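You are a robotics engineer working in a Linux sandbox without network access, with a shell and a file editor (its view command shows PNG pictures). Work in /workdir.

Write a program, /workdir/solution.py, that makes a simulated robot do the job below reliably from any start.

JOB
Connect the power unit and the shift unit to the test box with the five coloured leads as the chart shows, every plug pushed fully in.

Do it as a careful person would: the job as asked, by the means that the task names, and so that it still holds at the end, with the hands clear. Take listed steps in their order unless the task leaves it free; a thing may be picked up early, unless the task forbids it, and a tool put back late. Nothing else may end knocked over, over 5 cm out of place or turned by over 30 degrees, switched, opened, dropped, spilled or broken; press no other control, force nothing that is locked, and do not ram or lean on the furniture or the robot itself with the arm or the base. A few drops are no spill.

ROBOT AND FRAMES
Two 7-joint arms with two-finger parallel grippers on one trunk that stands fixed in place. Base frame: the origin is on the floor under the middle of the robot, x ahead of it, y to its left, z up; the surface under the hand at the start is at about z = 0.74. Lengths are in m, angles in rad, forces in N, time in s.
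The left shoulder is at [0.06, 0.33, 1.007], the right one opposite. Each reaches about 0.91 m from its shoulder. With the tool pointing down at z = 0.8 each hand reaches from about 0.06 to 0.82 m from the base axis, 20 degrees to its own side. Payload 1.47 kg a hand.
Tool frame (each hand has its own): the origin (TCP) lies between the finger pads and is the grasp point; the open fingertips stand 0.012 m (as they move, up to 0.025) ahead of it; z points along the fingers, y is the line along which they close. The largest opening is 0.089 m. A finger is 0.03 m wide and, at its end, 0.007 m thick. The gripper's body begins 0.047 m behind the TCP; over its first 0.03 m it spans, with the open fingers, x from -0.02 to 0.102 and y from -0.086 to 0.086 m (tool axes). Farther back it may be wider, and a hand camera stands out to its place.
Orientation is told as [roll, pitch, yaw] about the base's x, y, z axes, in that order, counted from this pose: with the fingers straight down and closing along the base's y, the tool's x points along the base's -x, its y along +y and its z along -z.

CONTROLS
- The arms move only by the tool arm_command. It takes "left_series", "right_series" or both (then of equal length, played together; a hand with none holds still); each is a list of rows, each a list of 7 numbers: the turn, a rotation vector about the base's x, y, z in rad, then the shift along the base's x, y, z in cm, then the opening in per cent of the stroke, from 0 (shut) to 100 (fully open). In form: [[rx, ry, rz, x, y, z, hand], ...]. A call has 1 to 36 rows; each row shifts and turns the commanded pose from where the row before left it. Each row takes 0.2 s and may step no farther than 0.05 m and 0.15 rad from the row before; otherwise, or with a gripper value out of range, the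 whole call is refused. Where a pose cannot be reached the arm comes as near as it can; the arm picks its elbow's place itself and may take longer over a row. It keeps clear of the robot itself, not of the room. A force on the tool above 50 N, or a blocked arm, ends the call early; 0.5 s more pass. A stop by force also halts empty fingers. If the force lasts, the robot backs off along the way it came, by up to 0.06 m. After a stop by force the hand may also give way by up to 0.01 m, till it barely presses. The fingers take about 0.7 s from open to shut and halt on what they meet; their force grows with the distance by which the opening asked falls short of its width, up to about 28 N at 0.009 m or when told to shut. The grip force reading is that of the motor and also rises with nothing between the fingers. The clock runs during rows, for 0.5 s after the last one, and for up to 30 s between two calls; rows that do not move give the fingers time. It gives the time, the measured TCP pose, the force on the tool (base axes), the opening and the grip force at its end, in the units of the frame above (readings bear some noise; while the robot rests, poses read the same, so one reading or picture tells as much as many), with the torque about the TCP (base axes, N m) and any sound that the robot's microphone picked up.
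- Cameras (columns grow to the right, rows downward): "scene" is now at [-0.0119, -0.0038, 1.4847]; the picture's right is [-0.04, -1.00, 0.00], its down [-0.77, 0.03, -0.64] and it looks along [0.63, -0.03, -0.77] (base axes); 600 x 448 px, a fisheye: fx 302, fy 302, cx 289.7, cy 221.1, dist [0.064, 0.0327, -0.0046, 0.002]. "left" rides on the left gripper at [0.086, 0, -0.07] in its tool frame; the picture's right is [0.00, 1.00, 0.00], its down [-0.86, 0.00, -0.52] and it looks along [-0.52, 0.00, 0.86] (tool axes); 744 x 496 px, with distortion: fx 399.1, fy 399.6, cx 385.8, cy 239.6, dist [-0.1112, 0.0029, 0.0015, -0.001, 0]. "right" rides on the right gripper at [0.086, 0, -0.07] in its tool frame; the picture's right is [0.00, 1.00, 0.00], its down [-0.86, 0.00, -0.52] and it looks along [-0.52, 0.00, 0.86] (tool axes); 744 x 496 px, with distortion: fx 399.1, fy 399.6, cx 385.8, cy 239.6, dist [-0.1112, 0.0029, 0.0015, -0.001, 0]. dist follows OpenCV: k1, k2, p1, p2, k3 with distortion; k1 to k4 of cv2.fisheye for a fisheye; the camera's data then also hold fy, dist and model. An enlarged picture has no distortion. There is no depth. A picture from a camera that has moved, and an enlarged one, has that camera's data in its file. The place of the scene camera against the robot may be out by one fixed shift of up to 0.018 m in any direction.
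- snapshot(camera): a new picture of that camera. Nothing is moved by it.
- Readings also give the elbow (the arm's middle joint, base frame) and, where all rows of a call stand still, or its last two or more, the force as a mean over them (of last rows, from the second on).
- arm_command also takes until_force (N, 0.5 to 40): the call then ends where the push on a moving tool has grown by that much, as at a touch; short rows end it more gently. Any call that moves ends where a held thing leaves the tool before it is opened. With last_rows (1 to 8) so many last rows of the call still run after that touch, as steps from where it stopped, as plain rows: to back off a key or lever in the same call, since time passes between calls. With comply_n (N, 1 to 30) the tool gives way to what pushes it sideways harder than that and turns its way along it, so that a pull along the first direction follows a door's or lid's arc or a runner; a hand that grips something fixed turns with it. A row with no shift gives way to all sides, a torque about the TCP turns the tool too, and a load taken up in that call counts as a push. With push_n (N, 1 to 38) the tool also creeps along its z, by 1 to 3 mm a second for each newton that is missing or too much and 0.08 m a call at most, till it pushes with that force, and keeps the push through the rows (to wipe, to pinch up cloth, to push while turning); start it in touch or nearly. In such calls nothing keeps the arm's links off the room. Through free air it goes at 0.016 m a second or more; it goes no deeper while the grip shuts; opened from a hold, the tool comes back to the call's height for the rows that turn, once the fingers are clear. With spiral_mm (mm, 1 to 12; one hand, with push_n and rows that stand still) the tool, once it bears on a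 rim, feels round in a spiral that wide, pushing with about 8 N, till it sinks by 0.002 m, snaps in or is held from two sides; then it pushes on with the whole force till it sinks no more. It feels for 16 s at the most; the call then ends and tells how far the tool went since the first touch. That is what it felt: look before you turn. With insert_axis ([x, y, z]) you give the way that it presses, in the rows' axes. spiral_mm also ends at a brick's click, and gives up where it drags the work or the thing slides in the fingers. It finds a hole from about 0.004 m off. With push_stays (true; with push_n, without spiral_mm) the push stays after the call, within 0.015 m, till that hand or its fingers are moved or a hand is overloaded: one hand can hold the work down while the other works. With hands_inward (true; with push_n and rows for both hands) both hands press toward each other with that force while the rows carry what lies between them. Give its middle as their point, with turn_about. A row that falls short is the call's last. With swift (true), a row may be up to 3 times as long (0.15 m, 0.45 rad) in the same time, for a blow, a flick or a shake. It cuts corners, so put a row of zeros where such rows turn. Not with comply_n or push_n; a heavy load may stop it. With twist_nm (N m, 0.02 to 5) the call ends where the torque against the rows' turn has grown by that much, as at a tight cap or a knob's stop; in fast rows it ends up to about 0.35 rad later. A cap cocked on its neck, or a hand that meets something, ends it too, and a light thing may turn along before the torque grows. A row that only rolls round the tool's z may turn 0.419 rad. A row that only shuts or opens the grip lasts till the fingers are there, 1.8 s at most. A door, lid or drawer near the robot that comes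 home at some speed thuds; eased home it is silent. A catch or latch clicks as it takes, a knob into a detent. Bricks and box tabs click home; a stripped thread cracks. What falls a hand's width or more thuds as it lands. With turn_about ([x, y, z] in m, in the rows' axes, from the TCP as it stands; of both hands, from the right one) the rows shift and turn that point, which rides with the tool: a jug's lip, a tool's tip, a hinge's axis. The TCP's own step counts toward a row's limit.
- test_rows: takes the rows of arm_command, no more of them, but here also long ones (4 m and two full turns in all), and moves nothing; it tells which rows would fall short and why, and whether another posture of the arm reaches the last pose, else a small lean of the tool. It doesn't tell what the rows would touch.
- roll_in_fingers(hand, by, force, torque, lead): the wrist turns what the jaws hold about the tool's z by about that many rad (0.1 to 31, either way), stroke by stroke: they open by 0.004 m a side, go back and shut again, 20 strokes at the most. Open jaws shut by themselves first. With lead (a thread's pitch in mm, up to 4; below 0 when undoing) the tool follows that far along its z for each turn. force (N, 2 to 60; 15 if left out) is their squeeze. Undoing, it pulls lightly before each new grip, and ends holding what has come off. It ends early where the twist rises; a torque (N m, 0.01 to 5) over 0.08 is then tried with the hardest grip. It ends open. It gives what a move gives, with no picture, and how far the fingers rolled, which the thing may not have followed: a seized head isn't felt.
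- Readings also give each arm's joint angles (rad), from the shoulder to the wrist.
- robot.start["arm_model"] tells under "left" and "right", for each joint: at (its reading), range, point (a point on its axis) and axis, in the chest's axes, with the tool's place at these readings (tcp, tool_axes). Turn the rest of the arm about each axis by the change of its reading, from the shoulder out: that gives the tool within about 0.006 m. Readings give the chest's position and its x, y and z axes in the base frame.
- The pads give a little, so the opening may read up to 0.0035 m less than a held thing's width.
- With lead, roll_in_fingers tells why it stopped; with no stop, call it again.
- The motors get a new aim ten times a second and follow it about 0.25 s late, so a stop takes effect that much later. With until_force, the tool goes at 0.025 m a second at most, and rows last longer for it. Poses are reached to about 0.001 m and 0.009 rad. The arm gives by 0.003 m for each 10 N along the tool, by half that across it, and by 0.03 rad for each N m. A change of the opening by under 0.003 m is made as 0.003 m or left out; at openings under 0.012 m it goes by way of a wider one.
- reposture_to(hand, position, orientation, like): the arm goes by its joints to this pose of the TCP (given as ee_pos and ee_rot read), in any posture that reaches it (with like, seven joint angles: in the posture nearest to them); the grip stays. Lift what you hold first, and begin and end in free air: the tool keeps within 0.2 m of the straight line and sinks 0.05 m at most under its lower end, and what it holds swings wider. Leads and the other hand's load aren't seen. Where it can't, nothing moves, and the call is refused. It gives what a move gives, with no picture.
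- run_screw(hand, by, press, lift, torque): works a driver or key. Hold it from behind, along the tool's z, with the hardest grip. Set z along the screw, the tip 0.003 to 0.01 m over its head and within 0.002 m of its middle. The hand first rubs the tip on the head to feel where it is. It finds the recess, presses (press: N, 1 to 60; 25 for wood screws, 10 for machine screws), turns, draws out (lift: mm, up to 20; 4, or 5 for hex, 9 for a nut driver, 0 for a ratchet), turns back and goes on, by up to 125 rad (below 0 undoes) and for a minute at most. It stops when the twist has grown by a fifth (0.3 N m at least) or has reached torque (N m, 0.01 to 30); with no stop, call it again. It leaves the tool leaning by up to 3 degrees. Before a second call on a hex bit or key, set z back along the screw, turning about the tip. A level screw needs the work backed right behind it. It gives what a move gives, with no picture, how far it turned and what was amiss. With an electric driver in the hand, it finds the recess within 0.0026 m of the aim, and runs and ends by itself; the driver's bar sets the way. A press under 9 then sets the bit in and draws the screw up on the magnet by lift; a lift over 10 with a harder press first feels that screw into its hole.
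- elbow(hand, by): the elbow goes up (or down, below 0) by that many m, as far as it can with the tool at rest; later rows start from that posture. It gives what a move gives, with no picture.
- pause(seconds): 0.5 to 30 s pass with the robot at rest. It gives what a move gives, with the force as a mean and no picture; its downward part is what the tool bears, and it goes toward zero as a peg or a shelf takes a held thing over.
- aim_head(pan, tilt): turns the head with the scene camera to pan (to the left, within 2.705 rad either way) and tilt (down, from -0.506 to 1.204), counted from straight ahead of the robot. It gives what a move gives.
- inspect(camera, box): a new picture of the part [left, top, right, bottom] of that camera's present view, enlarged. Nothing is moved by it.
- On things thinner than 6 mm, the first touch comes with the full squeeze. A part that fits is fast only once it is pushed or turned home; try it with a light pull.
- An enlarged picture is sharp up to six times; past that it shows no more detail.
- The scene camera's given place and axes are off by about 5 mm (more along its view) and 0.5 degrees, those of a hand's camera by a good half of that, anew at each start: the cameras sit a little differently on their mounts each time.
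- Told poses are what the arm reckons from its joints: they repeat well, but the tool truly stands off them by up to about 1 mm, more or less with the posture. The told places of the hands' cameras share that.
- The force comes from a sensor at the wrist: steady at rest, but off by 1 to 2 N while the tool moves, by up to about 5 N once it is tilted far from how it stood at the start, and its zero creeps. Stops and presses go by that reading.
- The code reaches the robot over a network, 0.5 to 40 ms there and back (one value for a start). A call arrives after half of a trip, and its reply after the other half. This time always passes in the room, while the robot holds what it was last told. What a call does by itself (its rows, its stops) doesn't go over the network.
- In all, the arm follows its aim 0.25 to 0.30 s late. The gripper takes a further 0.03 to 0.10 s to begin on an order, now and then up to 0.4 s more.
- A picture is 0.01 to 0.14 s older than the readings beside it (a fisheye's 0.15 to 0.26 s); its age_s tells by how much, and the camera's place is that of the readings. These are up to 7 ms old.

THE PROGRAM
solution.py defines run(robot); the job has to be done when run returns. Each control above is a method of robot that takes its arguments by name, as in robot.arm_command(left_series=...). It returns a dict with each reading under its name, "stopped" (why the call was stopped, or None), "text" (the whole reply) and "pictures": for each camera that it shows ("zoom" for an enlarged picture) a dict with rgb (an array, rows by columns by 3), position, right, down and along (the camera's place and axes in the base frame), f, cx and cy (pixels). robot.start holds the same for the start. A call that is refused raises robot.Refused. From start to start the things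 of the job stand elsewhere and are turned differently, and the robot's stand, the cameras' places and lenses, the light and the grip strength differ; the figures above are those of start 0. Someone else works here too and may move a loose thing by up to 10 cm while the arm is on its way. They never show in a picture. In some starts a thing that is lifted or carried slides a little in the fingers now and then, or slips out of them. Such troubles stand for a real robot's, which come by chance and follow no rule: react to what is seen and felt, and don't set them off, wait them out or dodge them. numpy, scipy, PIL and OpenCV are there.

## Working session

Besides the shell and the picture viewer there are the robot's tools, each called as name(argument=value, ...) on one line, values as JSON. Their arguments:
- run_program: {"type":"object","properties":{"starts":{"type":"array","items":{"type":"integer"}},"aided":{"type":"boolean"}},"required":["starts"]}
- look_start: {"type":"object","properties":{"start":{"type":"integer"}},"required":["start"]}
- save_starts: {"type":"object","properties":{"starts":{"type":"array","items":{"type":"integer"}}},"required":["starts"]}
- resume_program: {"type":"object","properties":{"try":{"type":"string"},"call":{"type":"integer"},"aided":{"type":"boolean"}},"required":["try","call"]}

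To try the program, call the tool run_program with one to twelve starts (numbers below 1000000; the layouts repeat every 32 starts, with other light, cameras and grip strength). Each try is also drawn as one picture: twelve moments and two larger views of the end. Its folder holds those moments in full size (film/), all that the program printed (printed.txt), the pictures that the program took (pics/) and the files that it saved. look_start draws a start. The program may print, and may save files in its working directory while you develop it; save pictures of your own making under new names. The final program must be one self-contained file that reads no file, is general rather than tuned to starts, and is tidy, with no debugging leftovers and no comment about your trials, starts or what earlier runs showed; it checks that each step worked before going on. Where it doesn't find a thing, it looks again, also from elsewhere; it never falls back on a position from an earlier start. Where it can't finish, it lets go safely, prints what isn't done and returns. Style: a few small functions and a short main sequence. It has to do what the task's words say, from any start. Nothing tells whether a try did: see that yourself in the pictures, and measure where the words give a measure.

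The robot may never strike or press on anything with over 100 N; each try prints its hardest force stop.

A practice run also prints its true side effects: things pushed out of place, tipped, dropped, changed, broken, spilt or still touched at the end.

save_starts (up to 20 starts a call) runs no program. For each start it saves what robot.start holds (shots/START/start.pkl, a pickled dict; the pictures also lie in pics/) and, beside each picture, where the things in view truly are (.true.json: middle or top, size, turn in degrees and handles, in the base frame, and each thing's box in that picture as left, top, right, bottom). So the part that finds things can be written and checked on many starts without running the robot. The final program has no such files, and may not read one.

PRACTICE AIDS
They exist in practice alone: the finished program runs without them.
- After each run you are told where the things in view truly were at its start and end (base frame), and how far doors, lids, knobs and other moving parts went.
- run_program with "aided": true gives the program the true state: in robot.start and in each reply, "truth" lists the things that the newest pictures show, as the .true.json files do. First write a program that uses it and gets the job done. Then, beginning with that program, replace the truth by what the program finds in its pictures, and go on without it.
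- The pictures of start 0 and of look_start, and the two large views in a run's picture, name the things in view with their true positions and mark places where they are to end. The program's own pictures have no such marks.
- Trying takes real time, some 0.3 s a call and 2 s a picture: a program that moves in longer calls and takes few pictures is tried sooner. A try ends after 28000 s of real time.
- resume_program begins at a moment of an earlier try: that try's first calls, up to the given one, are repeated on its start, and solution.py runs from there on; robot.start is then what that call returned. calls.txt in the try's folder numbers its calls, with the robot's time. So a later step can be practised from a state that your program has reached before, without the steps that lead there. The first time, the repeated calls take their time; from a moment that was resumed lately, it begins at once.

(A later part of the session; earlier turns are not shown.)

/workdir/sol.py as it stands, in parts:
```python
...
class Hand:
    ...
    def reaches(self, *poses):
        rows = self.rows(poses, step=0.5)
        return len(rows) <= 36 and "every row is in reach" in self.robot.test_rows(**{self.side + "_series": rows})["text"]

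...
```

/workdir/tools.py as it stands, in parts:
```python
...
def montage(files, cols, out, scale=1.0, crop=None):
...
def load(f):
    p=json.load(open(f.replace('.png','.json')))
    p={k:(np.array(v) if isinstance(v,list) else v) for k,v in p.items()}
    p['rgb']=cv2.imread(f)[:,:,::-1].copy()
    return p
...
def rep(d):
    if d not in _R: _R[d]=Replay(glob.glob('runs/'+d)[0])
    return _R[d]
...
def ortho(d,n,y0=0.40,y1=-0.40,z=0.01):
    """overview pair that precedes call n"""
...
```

```bash
cd /workdir && python3 brief.py 022 16 | cut -c1-260 | head -30; ls; ls tries 2>/dev/null | tail -12
```

```text
== runs/022_start16
0 blue right [-0.096  0.002] -9 -> 0.0 45 | carry None [ 0.367 -0.096 0.813] [ 0.427 -0.099 0.801] 0.017 | park [ 0.376 -0.097] -9 0.1 | carry None [ 0.367 -0.096 0.824] [ 0.371 -0.096 0.767] 0.017
3 yellow right [-0.068  0.093] 0 -> 0.09 103 | fit 2 1.0 -0.8 d=[-0.1 0.2 0.1] dyaw=-0 tilt=93
7 blue right [-0.069 -0.070] -15 -> -0.195 178 | grasp (73, -21.0, 0.0, False, 'MOVE') 14 | park [ 0.392 -0.144] -16 0.1 | carry None [ 0.371 -0.139 0.792] [ 0.371 -0.138 0.767] 0.017
8 blue right [-0.054 -0.069] -22 -> -0.195 194 | grasp (75, -38.0, -0.0, False, 'MOVE') 14
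10 blue right [-0.054 -0.069] -22 -> -0.195 220 | grasp (80, -53.0, 0.0, False, 'MOVE') 14
11 white right [-0.056 -0.092] 1 -> -0.045 233 | grasp (75, -38.0, -0.0, False, 'MOVE') 14 | width 0.003 | park [ 0.368 -0.204] -1 0.027
14 black right [-0.037 -0.29  ] 34 -> -0.245 290 | grasp (81, -58.0, -0.0, False, 'MOVE') 14 | down -0.000 the force on the tool changed by as much as was asked; the commanded pose now lies on the row's li | width 0.003 | park [ 0.413 -0.451] 34 0.027
16 black right [-0.027 -0.221] -12 -> -0.09 327 | grasp (75, -38.0, 0.0, False, 'MOVE') 15 | width 0.003 | park [ 0.408 -0.295] -11 0.028
18 blue right [-0.054 -0.069] -21 -> -0.195 364 | grasp (82, -63.0, -0.0, False, 'MOVE') 14
21 blue right [-0.054  -0.069] -21 -> -0.195 406 | grasp (90, -88.0, 0.0, False, 'MOVE') 14
22 blue right [-0.054 -0.069] -21 -> -0.195 420 | grasp (121, -58.0, 0.0, False, 'MOVE') 14
24 blue right [-0.054  -0.069] -21 -> -0.195 448 | grasp (92, -93.0, 0.0, False, 'MOVE') 14
25 blue right [-0.054 -0.069] -21 -> -0.195 462 | grasp (126, -73.0, -0.0, False, 'MOVE') 14
29 blue right [-0.053 -0.069] -21 -> -0.195 518 | grasp (132, -93.0, 1.0, False, 'MOVE') 14
30 blue right [-0.054 -0.069] -21 -> -0.195 532 | grasp (128, -48.0, -0.0, [-12.0, -0.0], 'MOVE') 14
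37 blue right [-0.053 -0.069] -21 -> -0.195 630 | grasp (201, -58.0, -0.0, False, 'MOVE') 14
38 blue right [-0.054 -0.069] -21 -> -0.195 644 | grasp (206, -73.0, -0.0, False, 'MOVE') 14
__pycache__
brief.py
build.sh
cache.pkl
calls.py
core.py
dbg.py
dev_tail.py
lib0.py
main_keep.txt
peeks.pkl
pics
prep.py
runs
shots
sol.py
solution.py
src
start0
t1.py
t10.py
t11.py
t12.py
t13.py
t14.py
t2.py
t3.py
t4.py
t5.py
t6.py
t7.py
t8.py
t9.py
tools.py
view
```

```bash
cd /workdir && grep -v -E "^\s+(loose|check|effort)" runs/022_start16/log.txt | sed -n 1,100p | cut -c1-200 | awk 'NR>40' ; cat t13.py; cat calls.py
```

```text
   pushed 22 [ 0.4 -0.4  0.5] ['heard: snap'] 0.0179 stopped in row 2 (left hand): it sank and bears again, or is held from two sides; the commanded pose is now the measured one
PLUG blue right [-0.1062 -0.054 ] -8 -> -0.195 143 
   close [0.1 1.1] -0.4 0.85 truth d=[ 0.7 -0.1  0. ] dyaw=-0 tilt=90
   grasp (0, -5.0, 0.0, False, 'ok') 14
   down 0.07 None
PLUG blue left [-0.1015  0.0032] -9 -> 0.0 158 
   close [-0.4 -0.4] 0.2 0.86 truth d=[0.6 0.  0. ] dyaw=-0 tilt=90
   grasp (3, -9.0, -0.0, False, 'ok') 14
   down -0.0003 None
   width 0.0179
   fit -2 1.0 0.4 truth d=[ 0.8 -0.2 -0.2] dyaw=-0 tilt=90
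   fit -2 1.0 0.8 truth d=[ 0.4  0.3 -0.4] dyaw=0 tilt=90
   pushed 22 [-0.1 -0.3  0.8] ['heard: snap'] 0.0179 stopped in row 2 (left hand): it sank and bears again, or is held from two sides; the commanded pose is now the measured one
PLUG blue right [-0.0693 -0.0705] -15 -> -0.195 178 
   close [-0.7  0.7] -0.5 0.88 truth d=[0.5 0.3 0. ] dyaw=1 tilt=90
   grasp (73, -21.0, 0.0, False, 'MOVE') 14
   down 0.0002 None
   width 0.0179
   park [ 0.3922 -0.1445] -16 0.1
   carry None [ 0.3715 -0.139   0.7925] [ 0.3714 -0.1387  0.7674] 0.0179
PLUG blue right [-0.0541 -0.0698] -22 -> -0.195 194 
   close [-0.9  0.8] 0.1 0.87 truth d=[0.6 0.1 0. ] dyaw=0 tilt=90
   grasp (75, -38.0, -0.0, False, 'MOVE') 14
   down 0.0453 None
PLUG blue right [-0.0544 -0.0698] -22 -> -0.195 207 
   close [-0.9  1.2] 0.1 0.87 truth d=[ 0.8 -0.2  0. ] dyaw=0 tilt=90
   grasp (76, -43.0, -0.0, False, 'MOVE') 14
   down 0.0553 None
PLUG blue right [-0.0543 -0.0697] -22 -> -0.195 220 
   close [-0.8  0.9] -0.1 0.87 truth d=[ 0.8 -0.1  0. ] dyaw=0 tilt=90
   grasp (80, -53.0, 0.0, False, 'MOVE') 14
   down 0.0757 None
PLUG white right [-0.0567 -0.0926] 1 -> -0.045 233 
   close [0.3 0. ] -1.2 0.83 truth d=[-0.1 -0.5  0. ] dyaw=-0 tilt=90
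   grasp (75, -38.0, -0.0, False, 'MOVE') 14
   down 0.0002 None
   width 0.0031
   park [ 0.3681 -0.2049] -1 0.027
PLUG white right [-0.1002 -0.1008] 8 -> -0.045 248 
   close [0.2 0.8] -0.3 0.83 truth d=[-0.3  0.1  0. ] dyaw=-0 tilt=90
   grasp (0, -5.0, 0.0, False, 'ok') 14
   down 0.0001 None
   width 0.0179
   fit -1 1.0 -0.8 truth d=[-0.6  0.4  0.2] dyaw=-0 tilt=90
   fit 2 1.0 -1.6 truth d=[-0.7  0.4 -0.4] dyaw=0 tilt=90
   pushed 22 [ 0.8 -0.   0.8] ['heard: snap'] 0.0179 stopped in row 2 (right hand): it sank and bears again, or is held from two sides; the commanded pose is now the measured one
PLUG white right [-0.0631 -0.1452] -20 -> -0.295 269 
   close [0.1 0.6] -0.4 0.82 truth d=[ 0.8 -0.   0. ] dyaw=1 tilt=90
   grasp (0, -5.0, 0.0, False, 'ok') 14
   down 0.0001 None
   width 0.0179
   fit -2 1.0 0.0 truth d=[1.1 0.4 0.4] dyaw=-0 tilt=90
   fit -2 1.0 0.0 truth d=[0.9 0.2 0.3] dyaw=0 tilt=90
   pushed 22 [-0.3 -0.6  0.6] ['heard: snap'] 0.0179 stopped in row 2 (right hand): it sank and bears again, or is held from two sides; the commanded pose is now the measured one
PLUG black right [-0.0372 -0.29  ] 34 -> -0.245 290 
   close [ 0.9 -0. ] 0.1 0.43 truth d=[-0.8  0.7  0. ] dyaw=1 tilt=90
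   grasp (81, -58.0, -0.0, False, 'MOVE') 14
   down -0.0002 stopped in row 11 (right hand): the force on the tool changed by as much as was asked; the commanded pose now lies on the row's line, as far along as the tool got
   width 0.0039
   park [ 0.4131 -0.4519] 34 0.027
from t8 import *
ims=[]; keep={}
op=S.plan_grasp
def pg(job,plug,tail,cables,flip):
    g=op(job,plug,tail,cables,flip); keep.update(plug=plug,tail=tail,cables=cables,g=g,solid=job.outlines_but(plug)); return g
S.plan_grasp=pg
ob=S.Job.on_bench
def onb(s,v,g): keep['view']=v; return ob(s,v,g)
S.Job.on_bench=onb
for a in sys.argv[1:]:
    d,n=a.split(':'); keep.clear()
    with contextlib.redirect_stdout(io.StringIO()): case(d,int(n))
    v=keep['view']; im=v.rgb[:,:,::-1].astype(np.uint8).copy()
    def dots(P,c,r=1):
        for p in v.pixels(np.array(P).reshape(-1,3)): cv2.circle(im,tuple(int(x) for x in p),r,c,-1)
    if 'plug' in keep:
        C=keep['cables']; dots(C[C[:,2]>BENCH+0.014],(255,0,255),2); dots(C[C[:,2]<=BENCH+0.014],(0,255,255),2)
        dots(keep['solid'],(0,0,255),2); dots([f.place for f in keep['tail']],(0,255,0),4); dots(keep['plug'].outline(),(255,128,0),2)
        g=keep['g']
        if g: cv2.polylines(im,[np.int32(v.pixels(g.frame.world([[.015,.02,0],[.015,-.02,0],[-.015,-.02,0],[-.015,.02,0]])))],True,(0,128,255),2)
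    im=im[::-1,::-1]; s=450/im.shape[0]; im=cv2.resize(im,None,fx=s,fy=s,interpolation=cv2.INTER_AREA); w=im.shape[1]; im=im[:,max(0,w//2-200):w//2+200].copy()
    cv2.putText(im,a,(5,445),0,.5,(0,0,255),2); ims.append(im)
montage(ims,4,'view/a.png')
import pickle,numpy as np,sys,glob
d=glob.glob('/workdir/runs/'+sys.argv[1])[0]
s,log=pickle.load(open(d+'/rec.pkl','rb'))
col=sys.argv[4] if len(sys.argv)>4 else None
for i in range(int(sys.argv[2])-1,int(sys.argv[3])):
    n,kw,r=log[i]
    if n!='arm_command': print(i+1,n); continue
    side='left' if 'left_series' in kw else 'right'
    T=[(t['centre'],t['yaw'],t.get('tilt')) for t in r.get('truth') or [] if col and t['name']==col+' plug']
    T=sorted(T,key=lambda t:np.linalg.norm(np.array(t[0])-r[side+'_ee_pos']))[:1]
    print(i+1,side[0],len(kw[side+'_series']),{k[:5]:v for k,v in kw.items() if k in('until_force','push_n')} or '',np.round(r[side+'_ee_pos'],3),round(np.degrees(r[side+'_ee_rot'][2])),r[side+'_force'],r[side+'_grip_width'],(r['stopped'] or '')[28:70],*[l for l in r['text'].splitlines() if l.startswith('heard')],*T)
```

```bash
cd /workdir && python3 -c "
from tools import *
montage([ortho('022_start16',n) for n in (45,60,178,194,233,364)],2,'view/a.png')
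"
```

```text
(no output)
```

View /workdir/view/a.png

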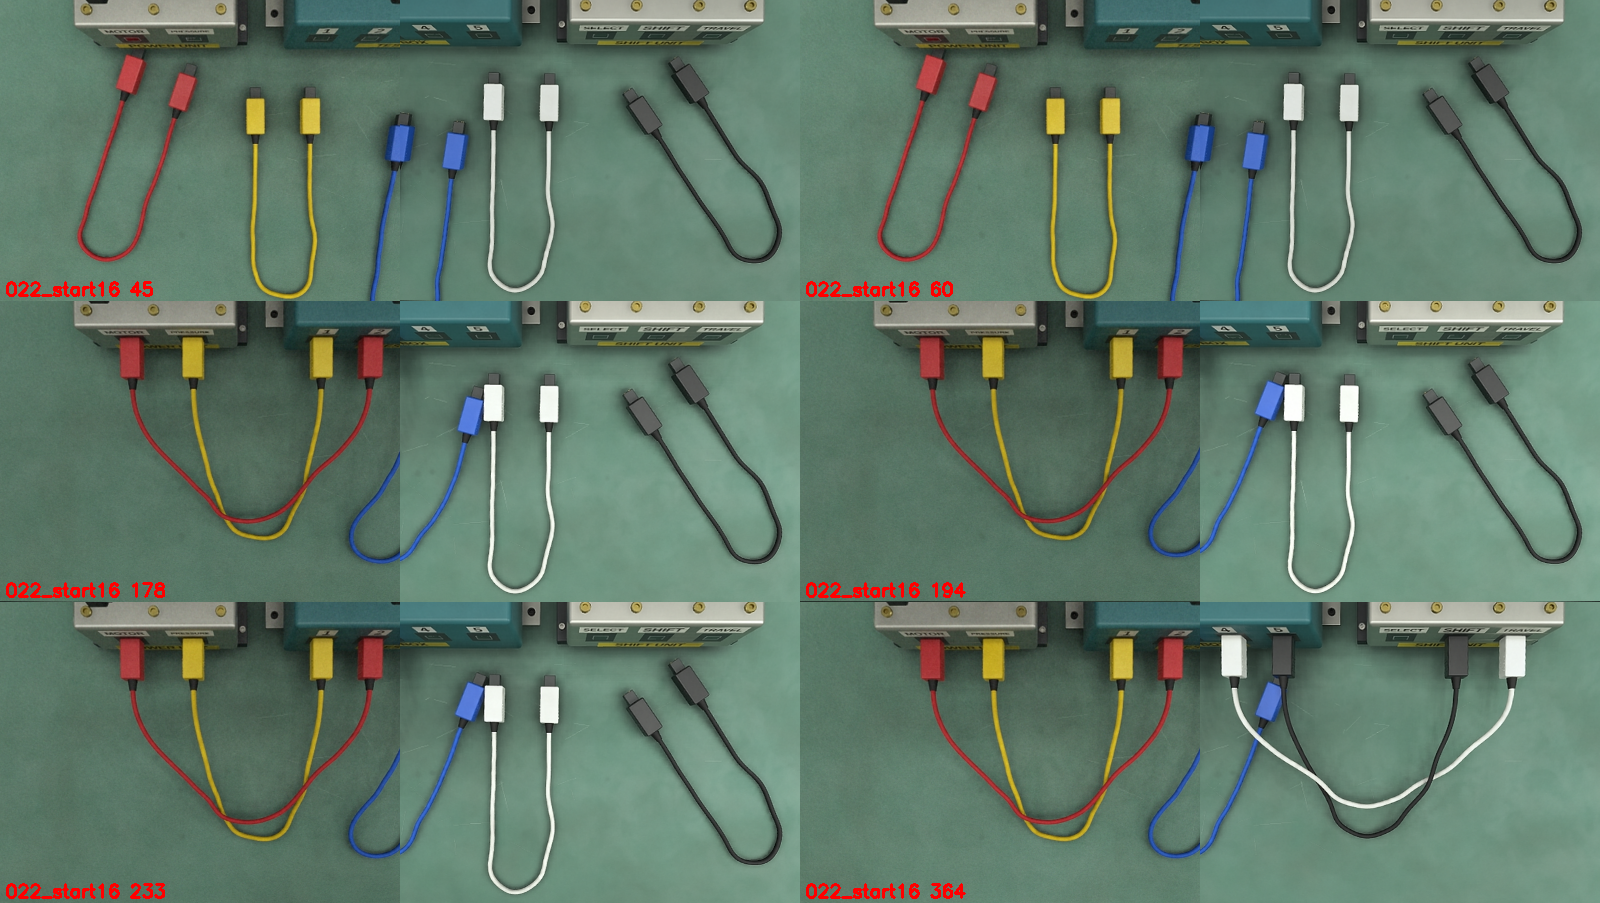

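```bash
cd /workdir && python3 - <<'E'
from tools import *
r=rep('022_start16')
for i in list(range(45,56))+list(range(194,202)):
    n,kw,rp=r.log[i]
    if n=='arm_command':
        t=[l for l in rp['text'].splitlines() if not l.startswith(('left','right','chest','head','time'))]
        print(i+1,n,list(kw)[0],len(list(kw.values())[0]),np.round(rp['right_ee_pos'],3),np.round(rp['right_ee_rot'],2),rp['right_joint angles'] if 'right_joint angles' in rp else '',rp['right_elbow'],' / '.join(t)[:330])
    else: print(i+1,n,rp['text'][:100] if n=='test_rows' else '')
print(r.start['arm_model']['right'])
E
```

```text
46 arm_command right_series 6 [ 0.378 -0.096  0.9  ] [-0.    0.   -0.15] [-1.009, -1.278, 1.26, 2.309, 1.143, 1.593, 3.063] [-0.0449, -0.0701, 1.107] 
47 inspect 
48 arm_command right_series 3 [ 0.372 -0.098  0.84 ] [ 0.    0.   -0.15] [-0.972, -1.251, 1.415, 2.396, 1.239, 1.44, 3.061] [-0.0519, -0.073, 1.1072] 
49 arm_command right_series 11 [ 0.372 -0.096  0.768] [ 0.    0.   -0.15] [-1.016, -1.222, 1.641, 2.421, 1.384, 1.267, 3.039] [-0.0411, -0.0671, 1.1039] 
50 arm_command right_series 2 [ 0.372 -0.096  0.767] [ 0.    0.   -0.15] [-1.016, -1.222, 1.642, 2.424, 1.389, 1.264, 3.033] [-0.0411, -0.0671, 1.1039] 
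51 arm_command right_series 3 [ 0.368 -0.096  0.806] [ 0.   -0.   -0.15] [-0.967, -1.225, 1.515, 2.428, 1.304, 1.346, 3.058] [-0.0529, -0.0741, 1.1092] 
52 inspect 
53 arm_command right_series 5 [ 0.368 -0.096  0.814] [ 0.   -0.   -0.15] [-0.962, -1.239, 1.489, 2.426, 1.293, 1.374, 3.058] [-0.055, -0.0741, 1.1059] 
54 arm_command right_series 5 [ 0.368 -0.097  0.825] [ 0.    0.   -0.15] [-0.96, -1.262, 1.452, 2.419, 1.281, 1.417, 3.058] [-0.056, -0.0731, 1.102] 
55 arm_command right_series 3 [ 0.367 -0.097  0.767] [ 0.    0.   -0.15] [-0.997, -1.253, 1.63, 2.436, 1.408, 1.292, 3.032] [-0.048, -0.067, 1.096] stopped in row 3 (right hand): the force on the tool changed by as much as was asked; the commanded pose now lies on the row's line, as far along as the tool got
56 arm_command right_series 2 [ 0.367 -0.097  0.767] [ 0.    0.   -0.15] [-0.997, -1.253, 1.63, 2.436, 1.408, 1.292, 3.032] [-0.048, -0.067, 1.096] 
195 arm_command right_series 5 [ 0.42 -0.17  0.9 ] [ 0.    0.   -0.39] [-1.281, -1.435, 1.216, 2.304, 1.232, 1.74, 3.039] [0.0249, -0.04, 1.065] 
196 inspect 
197 arm_command right_series 3 [ 0.384 -0.154  0.839] [-0.   -0.   -0.39] [-1.171, -1.73, 1.286, 2.443, 1.452, 1.873, 3.058] [-0.007, -0.0419, 0.9749] 
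198 arm_command right_series 11 [ 0.386 -0.156  0.811] [ 0.    0.   -0.38] [-1.223, -2.018, 1.286, 2.468, 1.655, 2.094, 3.058] [0.0148, -0.059, 0.893] 
199 arm_command right_series 2 [ 0.386 -0.156  0.811] [ 0.    0.   -0.38] [-1.222, -2.018, 1.286, 2.468, 1.655, 2.094, 3.058] [0.015, -0.0589, 0.8942] 
200 arm_command right_series 4 [ 0.385 -0.157  0.9  ] [ 0.    0.   -0.38] [-1.265, -1.702, 1.11, 2.367, 1.323, 1.99, 3.007] [0.016, -0.0362, 0.9921] 
201 arm_command left_series 11 [ 0.386 -0.157  0.9  ] [ 0.    0.   -0.38] [-1.267, -1.7, 1.11, 2.365, 1.323, 1.988, 3.007] [0.0171, -0.036, 0.9919] 
202 arm_command right_series 5 [ 0.444 -0.261  0.978] [ 0.    0.29 -0.  ] [-1.782, -1.3, 1.157, 1.904, 0.962, 2.08, 2.405] [0.1649, -0.0699, 1.106] 
{'at': [-1.05592, -0.49218, 0.70459, 2.13279, 0.31521, 1.40464, 2.67507], 'range': [[-3.05433, 3.05433], [-2.02458, 2.05949], [-3.05433, 3.05433], [-0.05236, 3.15905], [-3.05433, 3.05433], [-1.65806, 3.10669], [-3.05433, 3.05433]], 'point': [[0.06, -0.33, 0.0], [0.06, -0.33, 0.0], [-0.0082, -0.2095, 0.2582], [0.0388, -0.2234, 0.2771], [0.3622, -0.3594, 0.2932], [0.3622, -0.3594, 0.2932], [0.43, -0.3936, 0.1963]], 'axis': [[0.0, 0.0, 1.0], [0.8703, 0.4925, 0.0], [-0.2327, 0.4112, 0.8813], [0.3819, 0.8721, -0.306], [0.8808, -0.4437, -0.1651], [0.4498, 0.8931, -0.0003], [0.0001, -0.0004, -1.0]], 'slides': [False, False, False, False, False, False, False], 'tcp': [0.4301, -0.3937, 0.0465], 'tool_axes': [[-1.0, 0.0001, -0.0001], [0.0001, 1.0, -0.0004], [0.0001, -0.0004, -1.0]]}
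```

```bash
cd /workdir && python3 - <<'E'
import pickle,glob,numpy as np
np.set_printoptions(precision=2,suppress=True,linewidth=200)
seen=set()
for d in sorted(glob.glob('runs/0[12]*_start*'),reverse=True):
    k=d.split('start')[1]
    if k in seen or not glob.glob(d+'/rec.pkl'): continue
    s,log=pickle.load(open(d+'/rec.pkl','rb'))
    if len(log)<150: continue
    seen.add(k)
    out=[]
    for side in ('left','right'):
        J=np.array([r[side+'_joint angles'] for n,kw,r in log if side+'_joint angles' in r and n=='arm_command'])
        E=np.array([r[side+'_elbow'] for n,kw,r in log if side+'_elbow' in r and n=='arm_command'])
        out.append('%s j1 %.1f..%.1f j7 %.2f..%.2f lim %3d  elb y %.2f..%.2f z>%.2f'%(side[0],J[:,0].min(),J[:,0].max(),J[:,6].min(),J[:,6].max(),(abs(J[:,6])>3.0).sum(),E[:,1].min(),E[:,1].max(),E[:,2].min()))
    print(d[5:],len(log),' | '.join(out))
E
```

```text
022_start4 298 l j1 0.6..2.8 j7 -3.00..-1.51 lim   0  elb y 0.25..0.54 z>1.14 | r j1 0.7..3.0 j7 -3.06..-0.58 lim   3  elb y -0.58..-0.16 z>1.09
022_start19 293 l j1 0.5..3.1 j7 -2.98..-0.14 lim   0  elb y 0.22..0.63 z>0.99 | r j1 0.7..2.7 j7 -2.96..-1.51 lim   0  elb y -0.61..-0.17 z>1.05
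022_start18 290 l j1 -2.6..1.4 j7 -3.06..-1.42 lim   7  elb y 0.18..0.55 z>1.14 | r j1 0.0..1.6 j7 -3.06..-1.56 lim   9  elb y -0.54..-0.09 z>1.13
022_start17 275 l j1 0.7..1.8 j7 -3.07..-1.67 lim  20  elb y 0.11..0.53 z>1.15 | r j1 -0.7..2.7 j7 -3.08..-1.38 lim  36  elb y -0.56..-0.21 z>1.12
022_start16 666 l j1 0.6..2.7 j7 -3.06..-1.46 lim   3  elb y 0.13..0.61 z>1.05 | r j1 -2.0..-0.7 j7 1.38..3.07 lim 155  elb y -0.22..-0.03 z>0.89
022_start15 329 l j1 0.7..2.8 j7 -2.98..-1.48 lim   0  elb y 0.16..0.54 z>1.14 | r j1 0.7..2.8 j7 -3.00..-1.50 lim   0  elb y -0.55..-0.17 z>1.13
022_start14 768 l j1 0.6..3.0 j7 -3.06..-1.20 lim   1  elb y 0.11..0.62 z>1.03 | r j1 -2.4..2.9 j7 -3.06..-0.91 lim   5  elb y -0.56..-0.24 z>1.12
022_start12 250 l j1 -2.6..1.4 j7 -3.08..-1.08 lim  14  elb y 0.17..0.55 z>1.13 | r j1 0.1..1.8 j7 -3.07..-1.62 lim  26  elb y -0.54..-0.15 z>1.14
022_start1 586 l j1 0.5..2.9 j7 -2.97..-0.83 lim   0  elb y 0.22..0.61 z>1.06 | r j1 0.6..2.9 j7 -3.07..-0.47 lim  21  elb y -0.63..-0.18 z>0.98
019_start9 289 l j1 0.6..2.8 j7 -2.97..-1.51 lim   0  elb y 0.20..0.55 z>1.14 | r j1 0.6..2.3 j7 -3.07..-1.46 lim   2  elb y -0.54..-0.16 z>1.14
019_start6 309 l j1 0.7..1.7 j7 -3.07..-1.64 lim  30  elb y 0.14..0.53 z>1.15 | r j1 -0.7..3.0 j7 -3.06..-0.66 lim   8  elb y -0.57..-0.23 z>1.12
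019_start2 305 l j1 -2.4..1.7 j7 -3.07..-1.65 lim  36  elb y 0.15..0.54 z>1.14 | r j1 -0.7..2.7 j7 -3.08..-1.41 lim  28  elb y -0.55..-0.18 z>1.13
019_start11 273 l j1 0.7..2.4 j7 -3.06..-1.58 lim   3  elb y 0.16..0.55 z>1.13 | r j1 0.7..3.0 j7 -3.02..-0.96 lim   2  elb y -0.57..-0.18 z>1.11
019_start10 257 l j1 0.5..2.8 j7 -3.06..-1.47 lim   2  elb y 0.16..0.55 z>1.14 | r j1 0.7..3.0 j7 -3.06..-1.48 lim   9  elb y -0.56..-0.19 z>1.12
017_start8 369 l j1 0.5..3.0 j7 -2.97..-0.27 lim   0  elb y 0.11..0.61 z>1.05 | r j1 -2.4..1.8 j7 -3.06..-1.52 lim   4  elb y -0.55..-0.18 z>1.13
017_start7 257 l j1 0.6..2.5 j7 -2.95..-1.46 lim   0  elb y 0.13..0.55 z>1.14 | r j1 0.7..2.2 j7 -3.06..-1.46 lim   5  elb y -0.54..-0.17 z>1.14
017_start5 289 l j1 0.6..1.9 j7 -3.07..-1.89 lim  10  elb y 0.10..0.53 z>1.15 | r j1 0.7..3.0 j7 -3.02..-1.42 lim   1  elb y -0.56..-0.33 z>1.12
017_start3 273 l j1 0.6..1.9 j7 -3.06..-1.62 lim  20  elb y 0.10..0.53 z>1.15 | r j1 0.7..2.9 j7 -3.04..-1.30 lim   1  elb y -0.58..-0.33 z>1.10
017_start13 273 l j1 0.5..2.2 j7 -3.04..-1.47 lim   2  elb y 0.16..0.54 z>1.14 | r j1 0.7..2.8 j7 -3.03..-1.43 lim   1  elb y -0.55..-0.21 z>1.13
013_start0 235 l j1 0.6..1.7 j7 -3.07..-1.50 lim   5  elb y 0.15..0.54 z>1.15 | r j1 0.7..2.1 j7 -3.06..-1.50 lim   3  elb y -0.55..-0.18 z>1.13
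```

```bash
cd /workdir && python3 - <<'E'
import pickle,glob,numpy as np
np.set_printoptions(precision=2,suppress=True,linewidth=200)
for d in ['022_start4','022_start18','022_start12','022_start17','022_start16','022_start14','019_start6']:
    s,log=pickle.load(open('runs/'+d+'/rec.pkl','rb'))
    for side,sg in (('left',1),('right',-1)):
        R=[(np.array(r[side+'_joint angles']),r[side+'_elbow']) for n,kw,r in log if n=='arm_command' and np.linalg.norm(np.array(r[side+'_ee_pos'])-[0.30,0.48*sg,1.01])<0.004]
        print(d,side,'start',np.array(s[side+'_joint angles']),'rest',R[0][0],R[len(R)//2][0],R[-1][0],np.array(R[-1][1]))
E
python3 - <<'E'
import pickle,glob,numpy as np
np.set_printoptions(precision=2,suppress=True,linewidth=200)
for d in sorted(glob.glob('/workdir/shots/*'),key=lambda d:int(d.split('/')[-1])):
    s=pickle.load(open(d+'/start.pkl','rb')); print(d.split('/')[-1],np.array(s['left_joint angles']),np.array(s['right_joint angles']))
E
```

```text
022_start4 left start [ 1.1  -0.69 -0.59  2.08 -0.37  1.66 -2.55] rest [ 0.75 -1.21 -0.79  2.44 -0.74  1.73 -2.88] [ 0.74 -1.2  -0.79  2.43 -0.73  1.72 -2.88] [ 0.77 -1.21 -0.79  2.43 -0.74  1.74 -2.87] [-0.1   0.54  1.15]
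022_start4 right start [ 1.52 -0.35 -0.91  1.98 -0.28  1.39 -2.45] rest [ 0.81 -1.26 -0.8   2.42 -0.77  1.78 -2.83] [ 0.95 -1.4  -0.8   2.4  -0.84  1.91 -2.73] [ 0.88 -1.32 -0.81  2.41 -0.81  1.83 -2.78] [-0.09 -0.57  1.11]
022_start18 left start [ 0.93 -0.53 -0.69  2.1  -0.33  1.46 -2.8 ] rest [ 0.72 -1.18 -0.79  2.44 -0.72  1.71 -2.9 ] [-2.37  1.23  2.35  2.43 -0.75  1.75 -2.86] [-2.35  1.24  2.35  2.43 -0.76  1.76 -2.85] [-0.1   0.55  1.14]
022_start18 right start [ 0.04  0.22  0.52  1.59 -0.11  1.36 -2.56] rest [ 0.51 -1.01 -0.72  2.46 -0.59  1.56 -3.06] [ 0.73 -1.18 -0.78  2.43 -0.72  1.71 -2.89] [ 0.75 -1.2  -0.79  2.43 -0.73  1.73 -2.88] [-0.1  -0.54  1.15]
022_start12 left start [ 0.59 -0.51 -0.27  2.07 -0.13  1.56 -2.79] rest [ 0.72 -1.18 -0.79  2.44 -0.72  1.71 -2.9 ] [-2.37  1.22  2.34  2.42 -0.75  1.75 -2.86] [-2.33  1.26  2.34  2.42 -0.77  1.78 -2.83] [-0.1   0.55  1.13]
022_start12 right start [ 1.46 -0.29 -0.87  2.   -0.23  1.34 -2.48] rest [ 0.77 -1.23 -0.79  2.43 -0.75  1.75 -2.86] [ 0.71 -1.18 -0.78  2.44 -0.71  1.69 -2.91] [ 0.72 -1.18 -0.79  2.43 -0.72  1.71 -2.9 ] [-0.11 -0.53  1.15]
022_start17 left start [ 0.87 -0.28 -0.21  1.93 -0.06  1.49 -2.46] rest [ 0.72 -1.18 -0.79  2.44 -0.72  1.71 -2.9 ] [ 0.71 -1.18 -0.78  2.44 -0.71  1.7  -2.91] [ 0.73 -1.19 -0.79  2.44 -0.73  1.71 -2.89] [-0.11  0.53  1.15]
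022_start17 right start [ 1.17 -0.64 -0.47  2.1  -0.28  1.62 -2.37] rest [ 0.79 -1.24 -0.8   2.43 -0.76  1.76 -2.85] [ 0.74 -1.2  -0.79  2.44 -0.73  1.72 -2.88] [ 0.85 -1.29 -0.8   2.41 -0.79  1.82 -2.8 ] [-0.09 -0.56  1.12]
022_start16 left start [ 0.58 -0.2   0.09  1.94  0.02  1.4  -2.47] rest [ 0.71 -1.17 -0.78  2.44 -0.71  1.7  -2.91] [ 1.02 -1.45 -0.79  2.39 -0.87  1.97 -2.67] [ 1.07 -1.51 -0.78  2.39 -0.9   2.02 -2.63] [-0.05  0.6   1.06]
022_start16 right start [-1.06 -0.49  0.7   2.13  0.32  1.41  2.68] rest [-1.05 -0.74  0.37  2.5   0.25  1.36  2.32] [-1.51 -0.94  0.67  2.47  0.52  1.5   2.02] [-1.77 -1.11  0.77  2.44  0.68  1.65  1.84] [ 0.14 -0.1   1.17]
022_start14 left start [ 0.5  -0.06  0.04  1.95  0.    1.25 -2.6 ] rest [ 0.64 -1.11 -0.76  2.45 -0.67  1.64 -2.96] [ 1.12 -1.55 -0.77  2.38 -0.92  2.07 -2.6 ] [ 0.83 -1.28 -0.8   2.42 -0.78  1.8  -2.82] [-0.09  0.56  1.13]
022_start14 right start [ 1.42 -0.51 -0.81  2.01 -0.36  1.51 -2.44] rest [ 0.83 -1.28 -0.8   2.42 -0.78  1.8  -2.82] [ 0.73 -1.18 -0.79  2.43 -0.72  1.71 -2.9 ] [-2.35  1.24  2.35  2.43 -0.76  1.76 -2.85] [-0.1  -0.55  1.14]
019_start6 left start [ 0.82 -0.23 -0.14  1.96 -0.03  1.42 -2.45] rest [ 0.72 -1.18 -0.79  2.44 -0.72  1.7  -2.9 ] [ 0.72 -1.18 -0.78  2.43 -0.72  1.71 -2.91] [ 0.72 -1.17 -0.79  2.44 -0.72  1.7  -2.91] [-0.11  0.53  1.16]
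019_start6 right start [ 1.32 -0.69 -0.77  2.2  -0.46  1.49 -2.42] rest [ 0.83 -1.28 -0.8   2.42 -0.79  1.8  -2.82] [ 0.8  -1.25 -0.8   2.43 -0.76  1.77 -2.85] [ 0.73 -1.19 -0.79  2.43 -0.72  1.71 -2.89] [-0.11 -0.53  1.15]
0 [ 0.69 -0.27 -0.24  2.02 -0.07  1.38 -2.68] [ 1.41 -0.52 -0.87  2.2  -0.4   1.31 -2.42]
1 [ 0.67 -0.3  -0.26  2.21 -0.08  1.22 -2.69] [ 1.42 -0.53 -0.83  2.08 -0.38  1.45 -2.42]
2 [ 0.66 -0.25 -0.01  1.99 -0.    1.41 -2.49] [ 1.35 -0.64 -0.8   2.19 -0.45  1.45 -2.41]
3 [ 0.7  -0.21 -0.23  2.02 -0.05  1.33 -2.65] [ 1.43 -0.9  -0.86  2.2  -0.64  1.61 -2.37]
4 [ 1.1  -0.69 -0.59  2.08 -0.37  1.66 -2.55] [ 1.52 -0.35 -0.91  1.98 -0.28  1.39 -2.45]
5 [ 0.47  0.06  0.15  1.92 -0.01  1.16 -2.52] [ 1.24 -0.81 -0.7   2.21 -0.48  1.6  -2.44]
6 [ 0.82 -0.23 -0.14  1.96 -0.03  1.42 -2.45] [ 1.32 -0.69 -0.77  2.2  -0.46  1.49 -2.42]
7 [ 1.06 -0.5  -0.39  2.04 -0.19  1.57 -2.43] [ 1.45 -0.39 -0.88  2.1  -0.3   1.31 -2.45]
8 [ 0.68 -0.33 -0.27  2.13 -0.09  1.33 -2.7 ] [ 1.4  -0.59 -0.83  2.16 -0.43  1.42 -2.41]
9 [ 1.22 -0.44 -0.83  2.08 -0.33  1.39 -2.63] [ 1.09 -0.59 -0.42  2.1  -0.23  1.59 -2.41]
10 [ 0.65 -0.36 -0.26  2.03 -0.09  1.46 -2.72] [ 1.44 -0.42 -0.89  2.16 -0.34  1.27 -2.44]
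11 [ 1.36 -0.27 -0.81  2.09 -0.2   1.24 -2.51] [ 1.31 -0.72 -0.69  2.04 -0.44  1.68 -2.44]
12 [ 0.59 -0.51 -0.27  2.07 -0.13  1.56 -2.79] [ 1.46 -0.29 -0.87  2.   -0.23  1.34 -2.48]
13 [ 0.67 -0.37 -0.28  2.2  -0.1   1.29 -2.71] [ 1.36 -0.62 -0.79  2.16 -0.44  1.46 -2.42]
14 [ 0.5  -0.06  0.04  1.95  0.    1.25 -2.6 ] [ 1.42 -0.51 -0.81  2.01 -0.36  1.51 -2.44]
15 [ 1.05 -0.36 -0.37  1.97 -0.13  1.51 -2.42] [ 1.41 -0.51 -0.85  2.16 -0.39  1.35 -2.43]
16 [ 0.58 -0.2   0.09  1.94  0.02  1.4  -2.47] [-1.06 -0.49  0.7   2.13  0.32  1.41  2.68]
17 [ 0.87 -0.28 -0.21  1.93 -0.06  1.49 -2.46] [ 1.17 -0.64 -0.47  2.1  -0.28  1.62 -2.37]
18 [ 0.93 -0.53 -0.69  2.1  -0.33  1.46 -2.8 ] [ 0.04  0.22  0.52  1.59 -0.11  1.36 -2.56]
19 [ 0.65 -0.37 -0.26  2.1  -0.1   1.41 -2.72] [ 1.42 -0.48 -0.87  2.17 -0.38  1.31 -2.43]
```

```bash
cd /workdir && python3 brief.py 022 14 | cut -c1-280 | head -34
```

```text
== runs/022_start14
2 black right [-0.051 -0.166] -17 -> -0.09 85 | grasp (137, -53.0, -1.0, False, 'MOVE snared') 14 | down -0.000 the force on the tool changed by as much as was asked; the commanded pose now lies on the row's li | width 0.004 | park [ 0.498 -0.154] -17 0.027
3 white right [-0.037 -0.083] 51 -> -0.295 100 | close [-0.3 0.8] -0.0 0.51 d=[0.6 1.6 0. ] dyaw=-13 tilt=90 | grasp (153, -90.0, 38.0, False, 'MOVE snared') 13 | width 0.006 | park [ 0.474 -0.133] 50 0.027
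4 white right [-0.139 -0.048 ] -67 -> -0.295 115 | close [ 6. -0.3] -1.5 0.36 d=[-15. -1. 4.] dyaw=-91 tilt=96 | width 0.013 | roll
5 white right [-0.161 -0.050] -27 -> -0.295 133 | close [ 2.1 -0.1] 0.3 0.65 d=[-12.7 -0.8 0. ] dyaw=180 tilt=90 | fit 16 0.95 0.8 d=[-13. 0.1 -0.6] dyaw=180 tilt=90 | fit 3 1.0 -0.8 d=[-12.4 -0.1 -0. ] dyaw=-180 tilt=90 | pushed 22 [-1.3 -4. -5. ] [] 0.018 it sank and bears agai
6 white right [-0.152 -0.060] -68 -> -0.295 157 | close [ 2.4 -0.1] -0.5 0.67 d=[-13. -1.2 0. ] dyaw=179 tilt=90 | fit 2 1.0 -0.8 d=[-12.6 -0.4 -0.1] dyaw=-180 tilt=90 | fit 2 1.0 -1.6 d=[-13.5 0.8 -0. ] dyaw=180 tilt=90 | pushed 22 [ 0.9 -3.8 7.8] [] 0.018 None | pushed 28 [ 1. 
7 white right [-0.168 -0.067] -65 -> -0.295 181 | close [8.3 1.3] 5.4 0.66 d=[-15.7 -0.8 6. ] dyaw=-177 tilt=68 | check white -58.7 -11.8 0.0 d=[ 0.5 250.9 -0.1] dyaw=-1 tilt=90
8 black right [-0.033 -0.167] 8 -> -0.09 190 | check white -58.7 -11.8 0.0 d=[ 0.5 250.9 -0.1] dyaw=-1 tilt=90
9 blue right [-0.074 -0.019] 6 -> -0.195 210 | grasp (75, -38.0, 0.0, False, 'MOVE') 14 | down 0.000 the force on the tool changed by as much as was asked; the commanded pose now lies on the row's lin | width 0.003 | park [ 0.464 -0.070] 6 0.028 | check white -58.7 -11.8 0.0 d=[ 
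10 white right [-0.195 -0.047] -57 -> -0.295 225 | close [7.7 0.1] 0.8 0.67 d=[-15. -1.4 4. ] dyaw=-180 tilt=71 | fit 3 0.74 5.6 d=[-15.5 0. 3.6] dyaw=-180 tilt=71 | park [ 0.434 -0.117] -5 0.1 | check white -58.7 -11.8 0.0 d=[ 0.5 250.9 -0.1] dyaw=-1 tilt=90
11 white right [-0.171  -0.064] -43 -> -0.295 242 | close [ 8.1 -0.4] -1.0 0.65 d=[-16.3 -0.5 6. ] dyaw=180 tilt=65
12 blue right [-0.104  -0.024] 2 -> -0.195 251 | check white -58.7 -11.8 0.0 d=[ 0.5 250.9 -0.1] dyaw=-1 tilt=90
13 red left [-0.112  0.277] 8 -> 0.263 271 | check white -58.7 -11.8 0.0 d=[ 0.5 250.9 -0.1] dyaw=-1 tilt=90
14 white right [-0.171 -0.064 ] -41 -> -0.295 292 | close [ 8.6 -0.3] -1.8 0.67 d=[-16.1 -0.8 6. ] dyaw=179 tilt=65
17 red left [-0.042  0.199] -12 -> 0.045 344 | grasp (93, -58.0, -0.0, [-12.0, 12.0], 'MOVE') 14 | swept [0.2 0.3] None | width 0.004 | park [0.456 0.198] -13 0.027
18 red left [-0.118  0.171] -54 -> 0.045 365 | swept [-0.1 -0.1] None | check white -58.7 -11.8 0.0 d=[ 0.5 250.9 -0.1] dyaw=-1 tilt=90
19 blue left [-0.084  0.026] 30 -> 0.0 389 | check white -58.7 -11.8 0.0 d=[ 0.5 250.9 -0.1] dyaw=-1 tilt=90
20 white right [-0.192 -0.079] -64 -> -0.295 414 | close [4.9 0.1] 1.6 0.53 d=[-14.8 -0.2 8. ] dyaw=-159 tilt=71 | swept [-0.3 -0.5] None | down 0.012 the force on the tool changed by as much as was asked; the commanded pose now lies on the row's lin | check white -58.7 -11.8 0.0
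21 white right [-0.183 -0.073 ] -44 -> -0.295 435 | close [ 6.5 -1.3] -1.6 0.54 d=[-16. -0.4 7. ] dyaw=-175 tilt=67 | swept [0.6 0.4] None | down 0.011 the force on the tool changed by as much as was asked; the commanded pose now lies on the row's lin | check white -66.0 -12.8 0.
22 white right [-0.173 -0.063] -40 -> -0.295 456 | close [ 5.5 -1.4] -4.0 0.54 d=[-15.1 -0.6 4. ] dyaw=-180 tilt=70 | down 0.011 the force on the tool changed by as much as was asked; the commanded pose now lies on the row's lin | check white -58.7 -11.8 0.0 d=[ 0.5 250.9 -0.1] d
23 white right [-0.177 -0.070] -40 -> -0.295 474 | close [ 5.5 -1.7] -3.4 0.53 d=[-14.7 -0.6 5. ] dyaw=-178 tilt=70 | swept [-0.3 -0.9] None | down 0.012 the force on the tool changed by as much as was asked; the commanded pose now lies on the row's lin
24 white right [-0.170 -0.064] -40 -> -0.295 495 | close [ 5.1 -1.4] -4.2 0.54 d=[-15.1 -1.1 4. ] dyaw=180 tilt=70 | swept [-0.5 -0. ] None | fit 8 0.82 4.0 d=[-10.3 -0.1 1.4] dyaw=180 tilt=82 | park [ 0.432 -0.032 ] 0 0.1
25 white right [-0.160 -0.029] 118 -> -0.295 516 FLIP | close [ 0.2 -7. ] 18.0 0.59 d=[3.8 0.2 6. ] dyaw=2 tilt=65 | grasp (75, -5.0, -0.0, [24.0, 6.0], 'MOVE') 19 | swept [-0.1 0.1] None | down 0.004 the force on the tool changed by as much as was asked; the commanded pose now l
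26 white right [-0.202 -0.047] 5 -> -0.295 538 | close [3.2 0.2] -2.3 0.52 d=[-13.3 -0. 1. ] dyaw=-180 tilt=83 | fit -1 1.0 0.0 d=[-13. 0.1 -0.1] dyaw=-180 tilt=90 | carry the force on the tool passed its limit at 50 N (the readings are from after the stop) [ 0.408 -0.172 0.8 | p
27 white right [-0.171  -0.095] 34 -> -0.295 558 | close [ 2.8 -0.1] -0.8 0.68 d=[-13.7 0.4 4. ] dyaw=176 tilt=81 | fit 14 0.82 1.6 d=[-13.4 0.3 2.1] dyaw=180 tilt=80 | park [ 0.419 -0.131] 33 0.1 | check blue -44.4 -18.8 -0.02 d=[-49.2 -47.9 -34.9] dyaw=3 tilt=90
28 blue right [-0.066  -0.049] 4 -> 0.0 576 | grasp (76, -43.0, 0.0, False, 'MOVE') 14 | width 0.003 | park [ 0.471 -0.061] 3 0.028 | check blue -45.7 -22.1 -0.02 d=[-88.1 -1.8 -34.9] dyaw=31 tilt=90 | check white -58.7 -11.8 0.0 d=[ 0.5 250.9 -0.1] dyaw=-1 tilt=91
29 blue left [-0.104 -0.007] 31 -> 0.0 592 | check white -58.7 -11.8 0.0 d=[ 0.5 250.9 -0.1] dyaw=-1 tilt=91
30 white right [-0.171 -0.084] 24 -> -0.295 613 | close [ 3.4 -0.8] -4.8 0.54 d=[-14. 0.7 3. ] dyaw=178 tilt=74 | swept [-0.3 -0.1] None | fit 7 1.0 0.8 d=[-12.7 0.2 0.1] dyaw=179 tilt=90 | carry the force on the tool changed by as much as was asked; the commanded pose now lies o
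31 white right [-0.140 -0.062] 27 -> -0.295 635 | close [ 4.2 -0.7] -6.1 0.33 d=[-15. 0.2 5. ] dyaw=90 tilt=72 | down 0.008 the force on the tool changed by as much as was asked; the commanded pose now lies on the row's lin | check white -58.7 -11.8 0.0 d=[ 0.5 249.9 -0.1] dyaw=1
32 white right [-0.140 -0.063] 26 -> -0.295 649 | close [ 3.8 -1.1] -6.4 0.31 d=[-15.6 1.2 5. ] dyaw=91 tilt=76 | down 0.004 the force on the tool changed by as much as was asked; the commanded pose now lies on the row's lin | swept [-1.3 0.4] the force on the tool changed by as 
33 white right [-0.133 -0.061] 19 -> -0.295 666 | close [ 4.4 -1.1] -5.2 0.35 d=[-15.3 0.7 5. ] dyaw=92 tilt=76 | down 0.008 the force on the tool changed by as much as was asked; the commanded pose now lies on the row's lin | check white -58.7 -11.8 0.0 d=[ 0.5 249.9 -0.1] dyaw=
34 white right [-0.133 -0.061] 21 -> -0.295 680 | close [ 4. -1.1] -5.3 0.34 d=[-15.5 1.1 5. ] dyaw=92 tilt=77 | down 0.008 the force on the tool changed by as much as was asked; the commanded pose now lies on the row's lin
36 white right [-0.138 -0.064] 26 -> -0.295 708 | close [ 3.3 -1.4] -5.5 0.31 d=[-14.7 1.5 4. ] dyaw=92 tilt=77 | swept [ 0.2 -0.1] None | down 0.013 the force on the tool changed by as much as was asked; the commanded pose now lies on the row's lin | hung the force on the tool c
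37 white right [-0.155 -0.043 ] 25 -> -0.295 729 | close [ 3.8 -0.5] -3.8 0.24 d=[-15. 0.6 4. ] dyaw=90 tilt=78 | swept [ 0.6 -0.1] None | down 0.011 the force on the tool changed by as much as was asked; the commanded pose now lies on the row's lin | check blue 2.1 1.8 0.73 d=[-
```

```bash
cd /workdir && python3 -c "
from tools import *
montage([ortho('022_start14',n,0.2,-0.33) for n in (45,85,100,115,133,190)],3,'view/a.png')
"; python3 t13.py 022_start14:85 022_start14:100 022_start14:115 022_start14:133 >/dev/null; cp view/a.png view/b.png; python3 -c "
from tools import *
montage([ortho('022_start14',n,0.2,-0.33) for n in (45,85,100,115,133,190)],3,'view/a.png')
"
```

```text
(no output)
```

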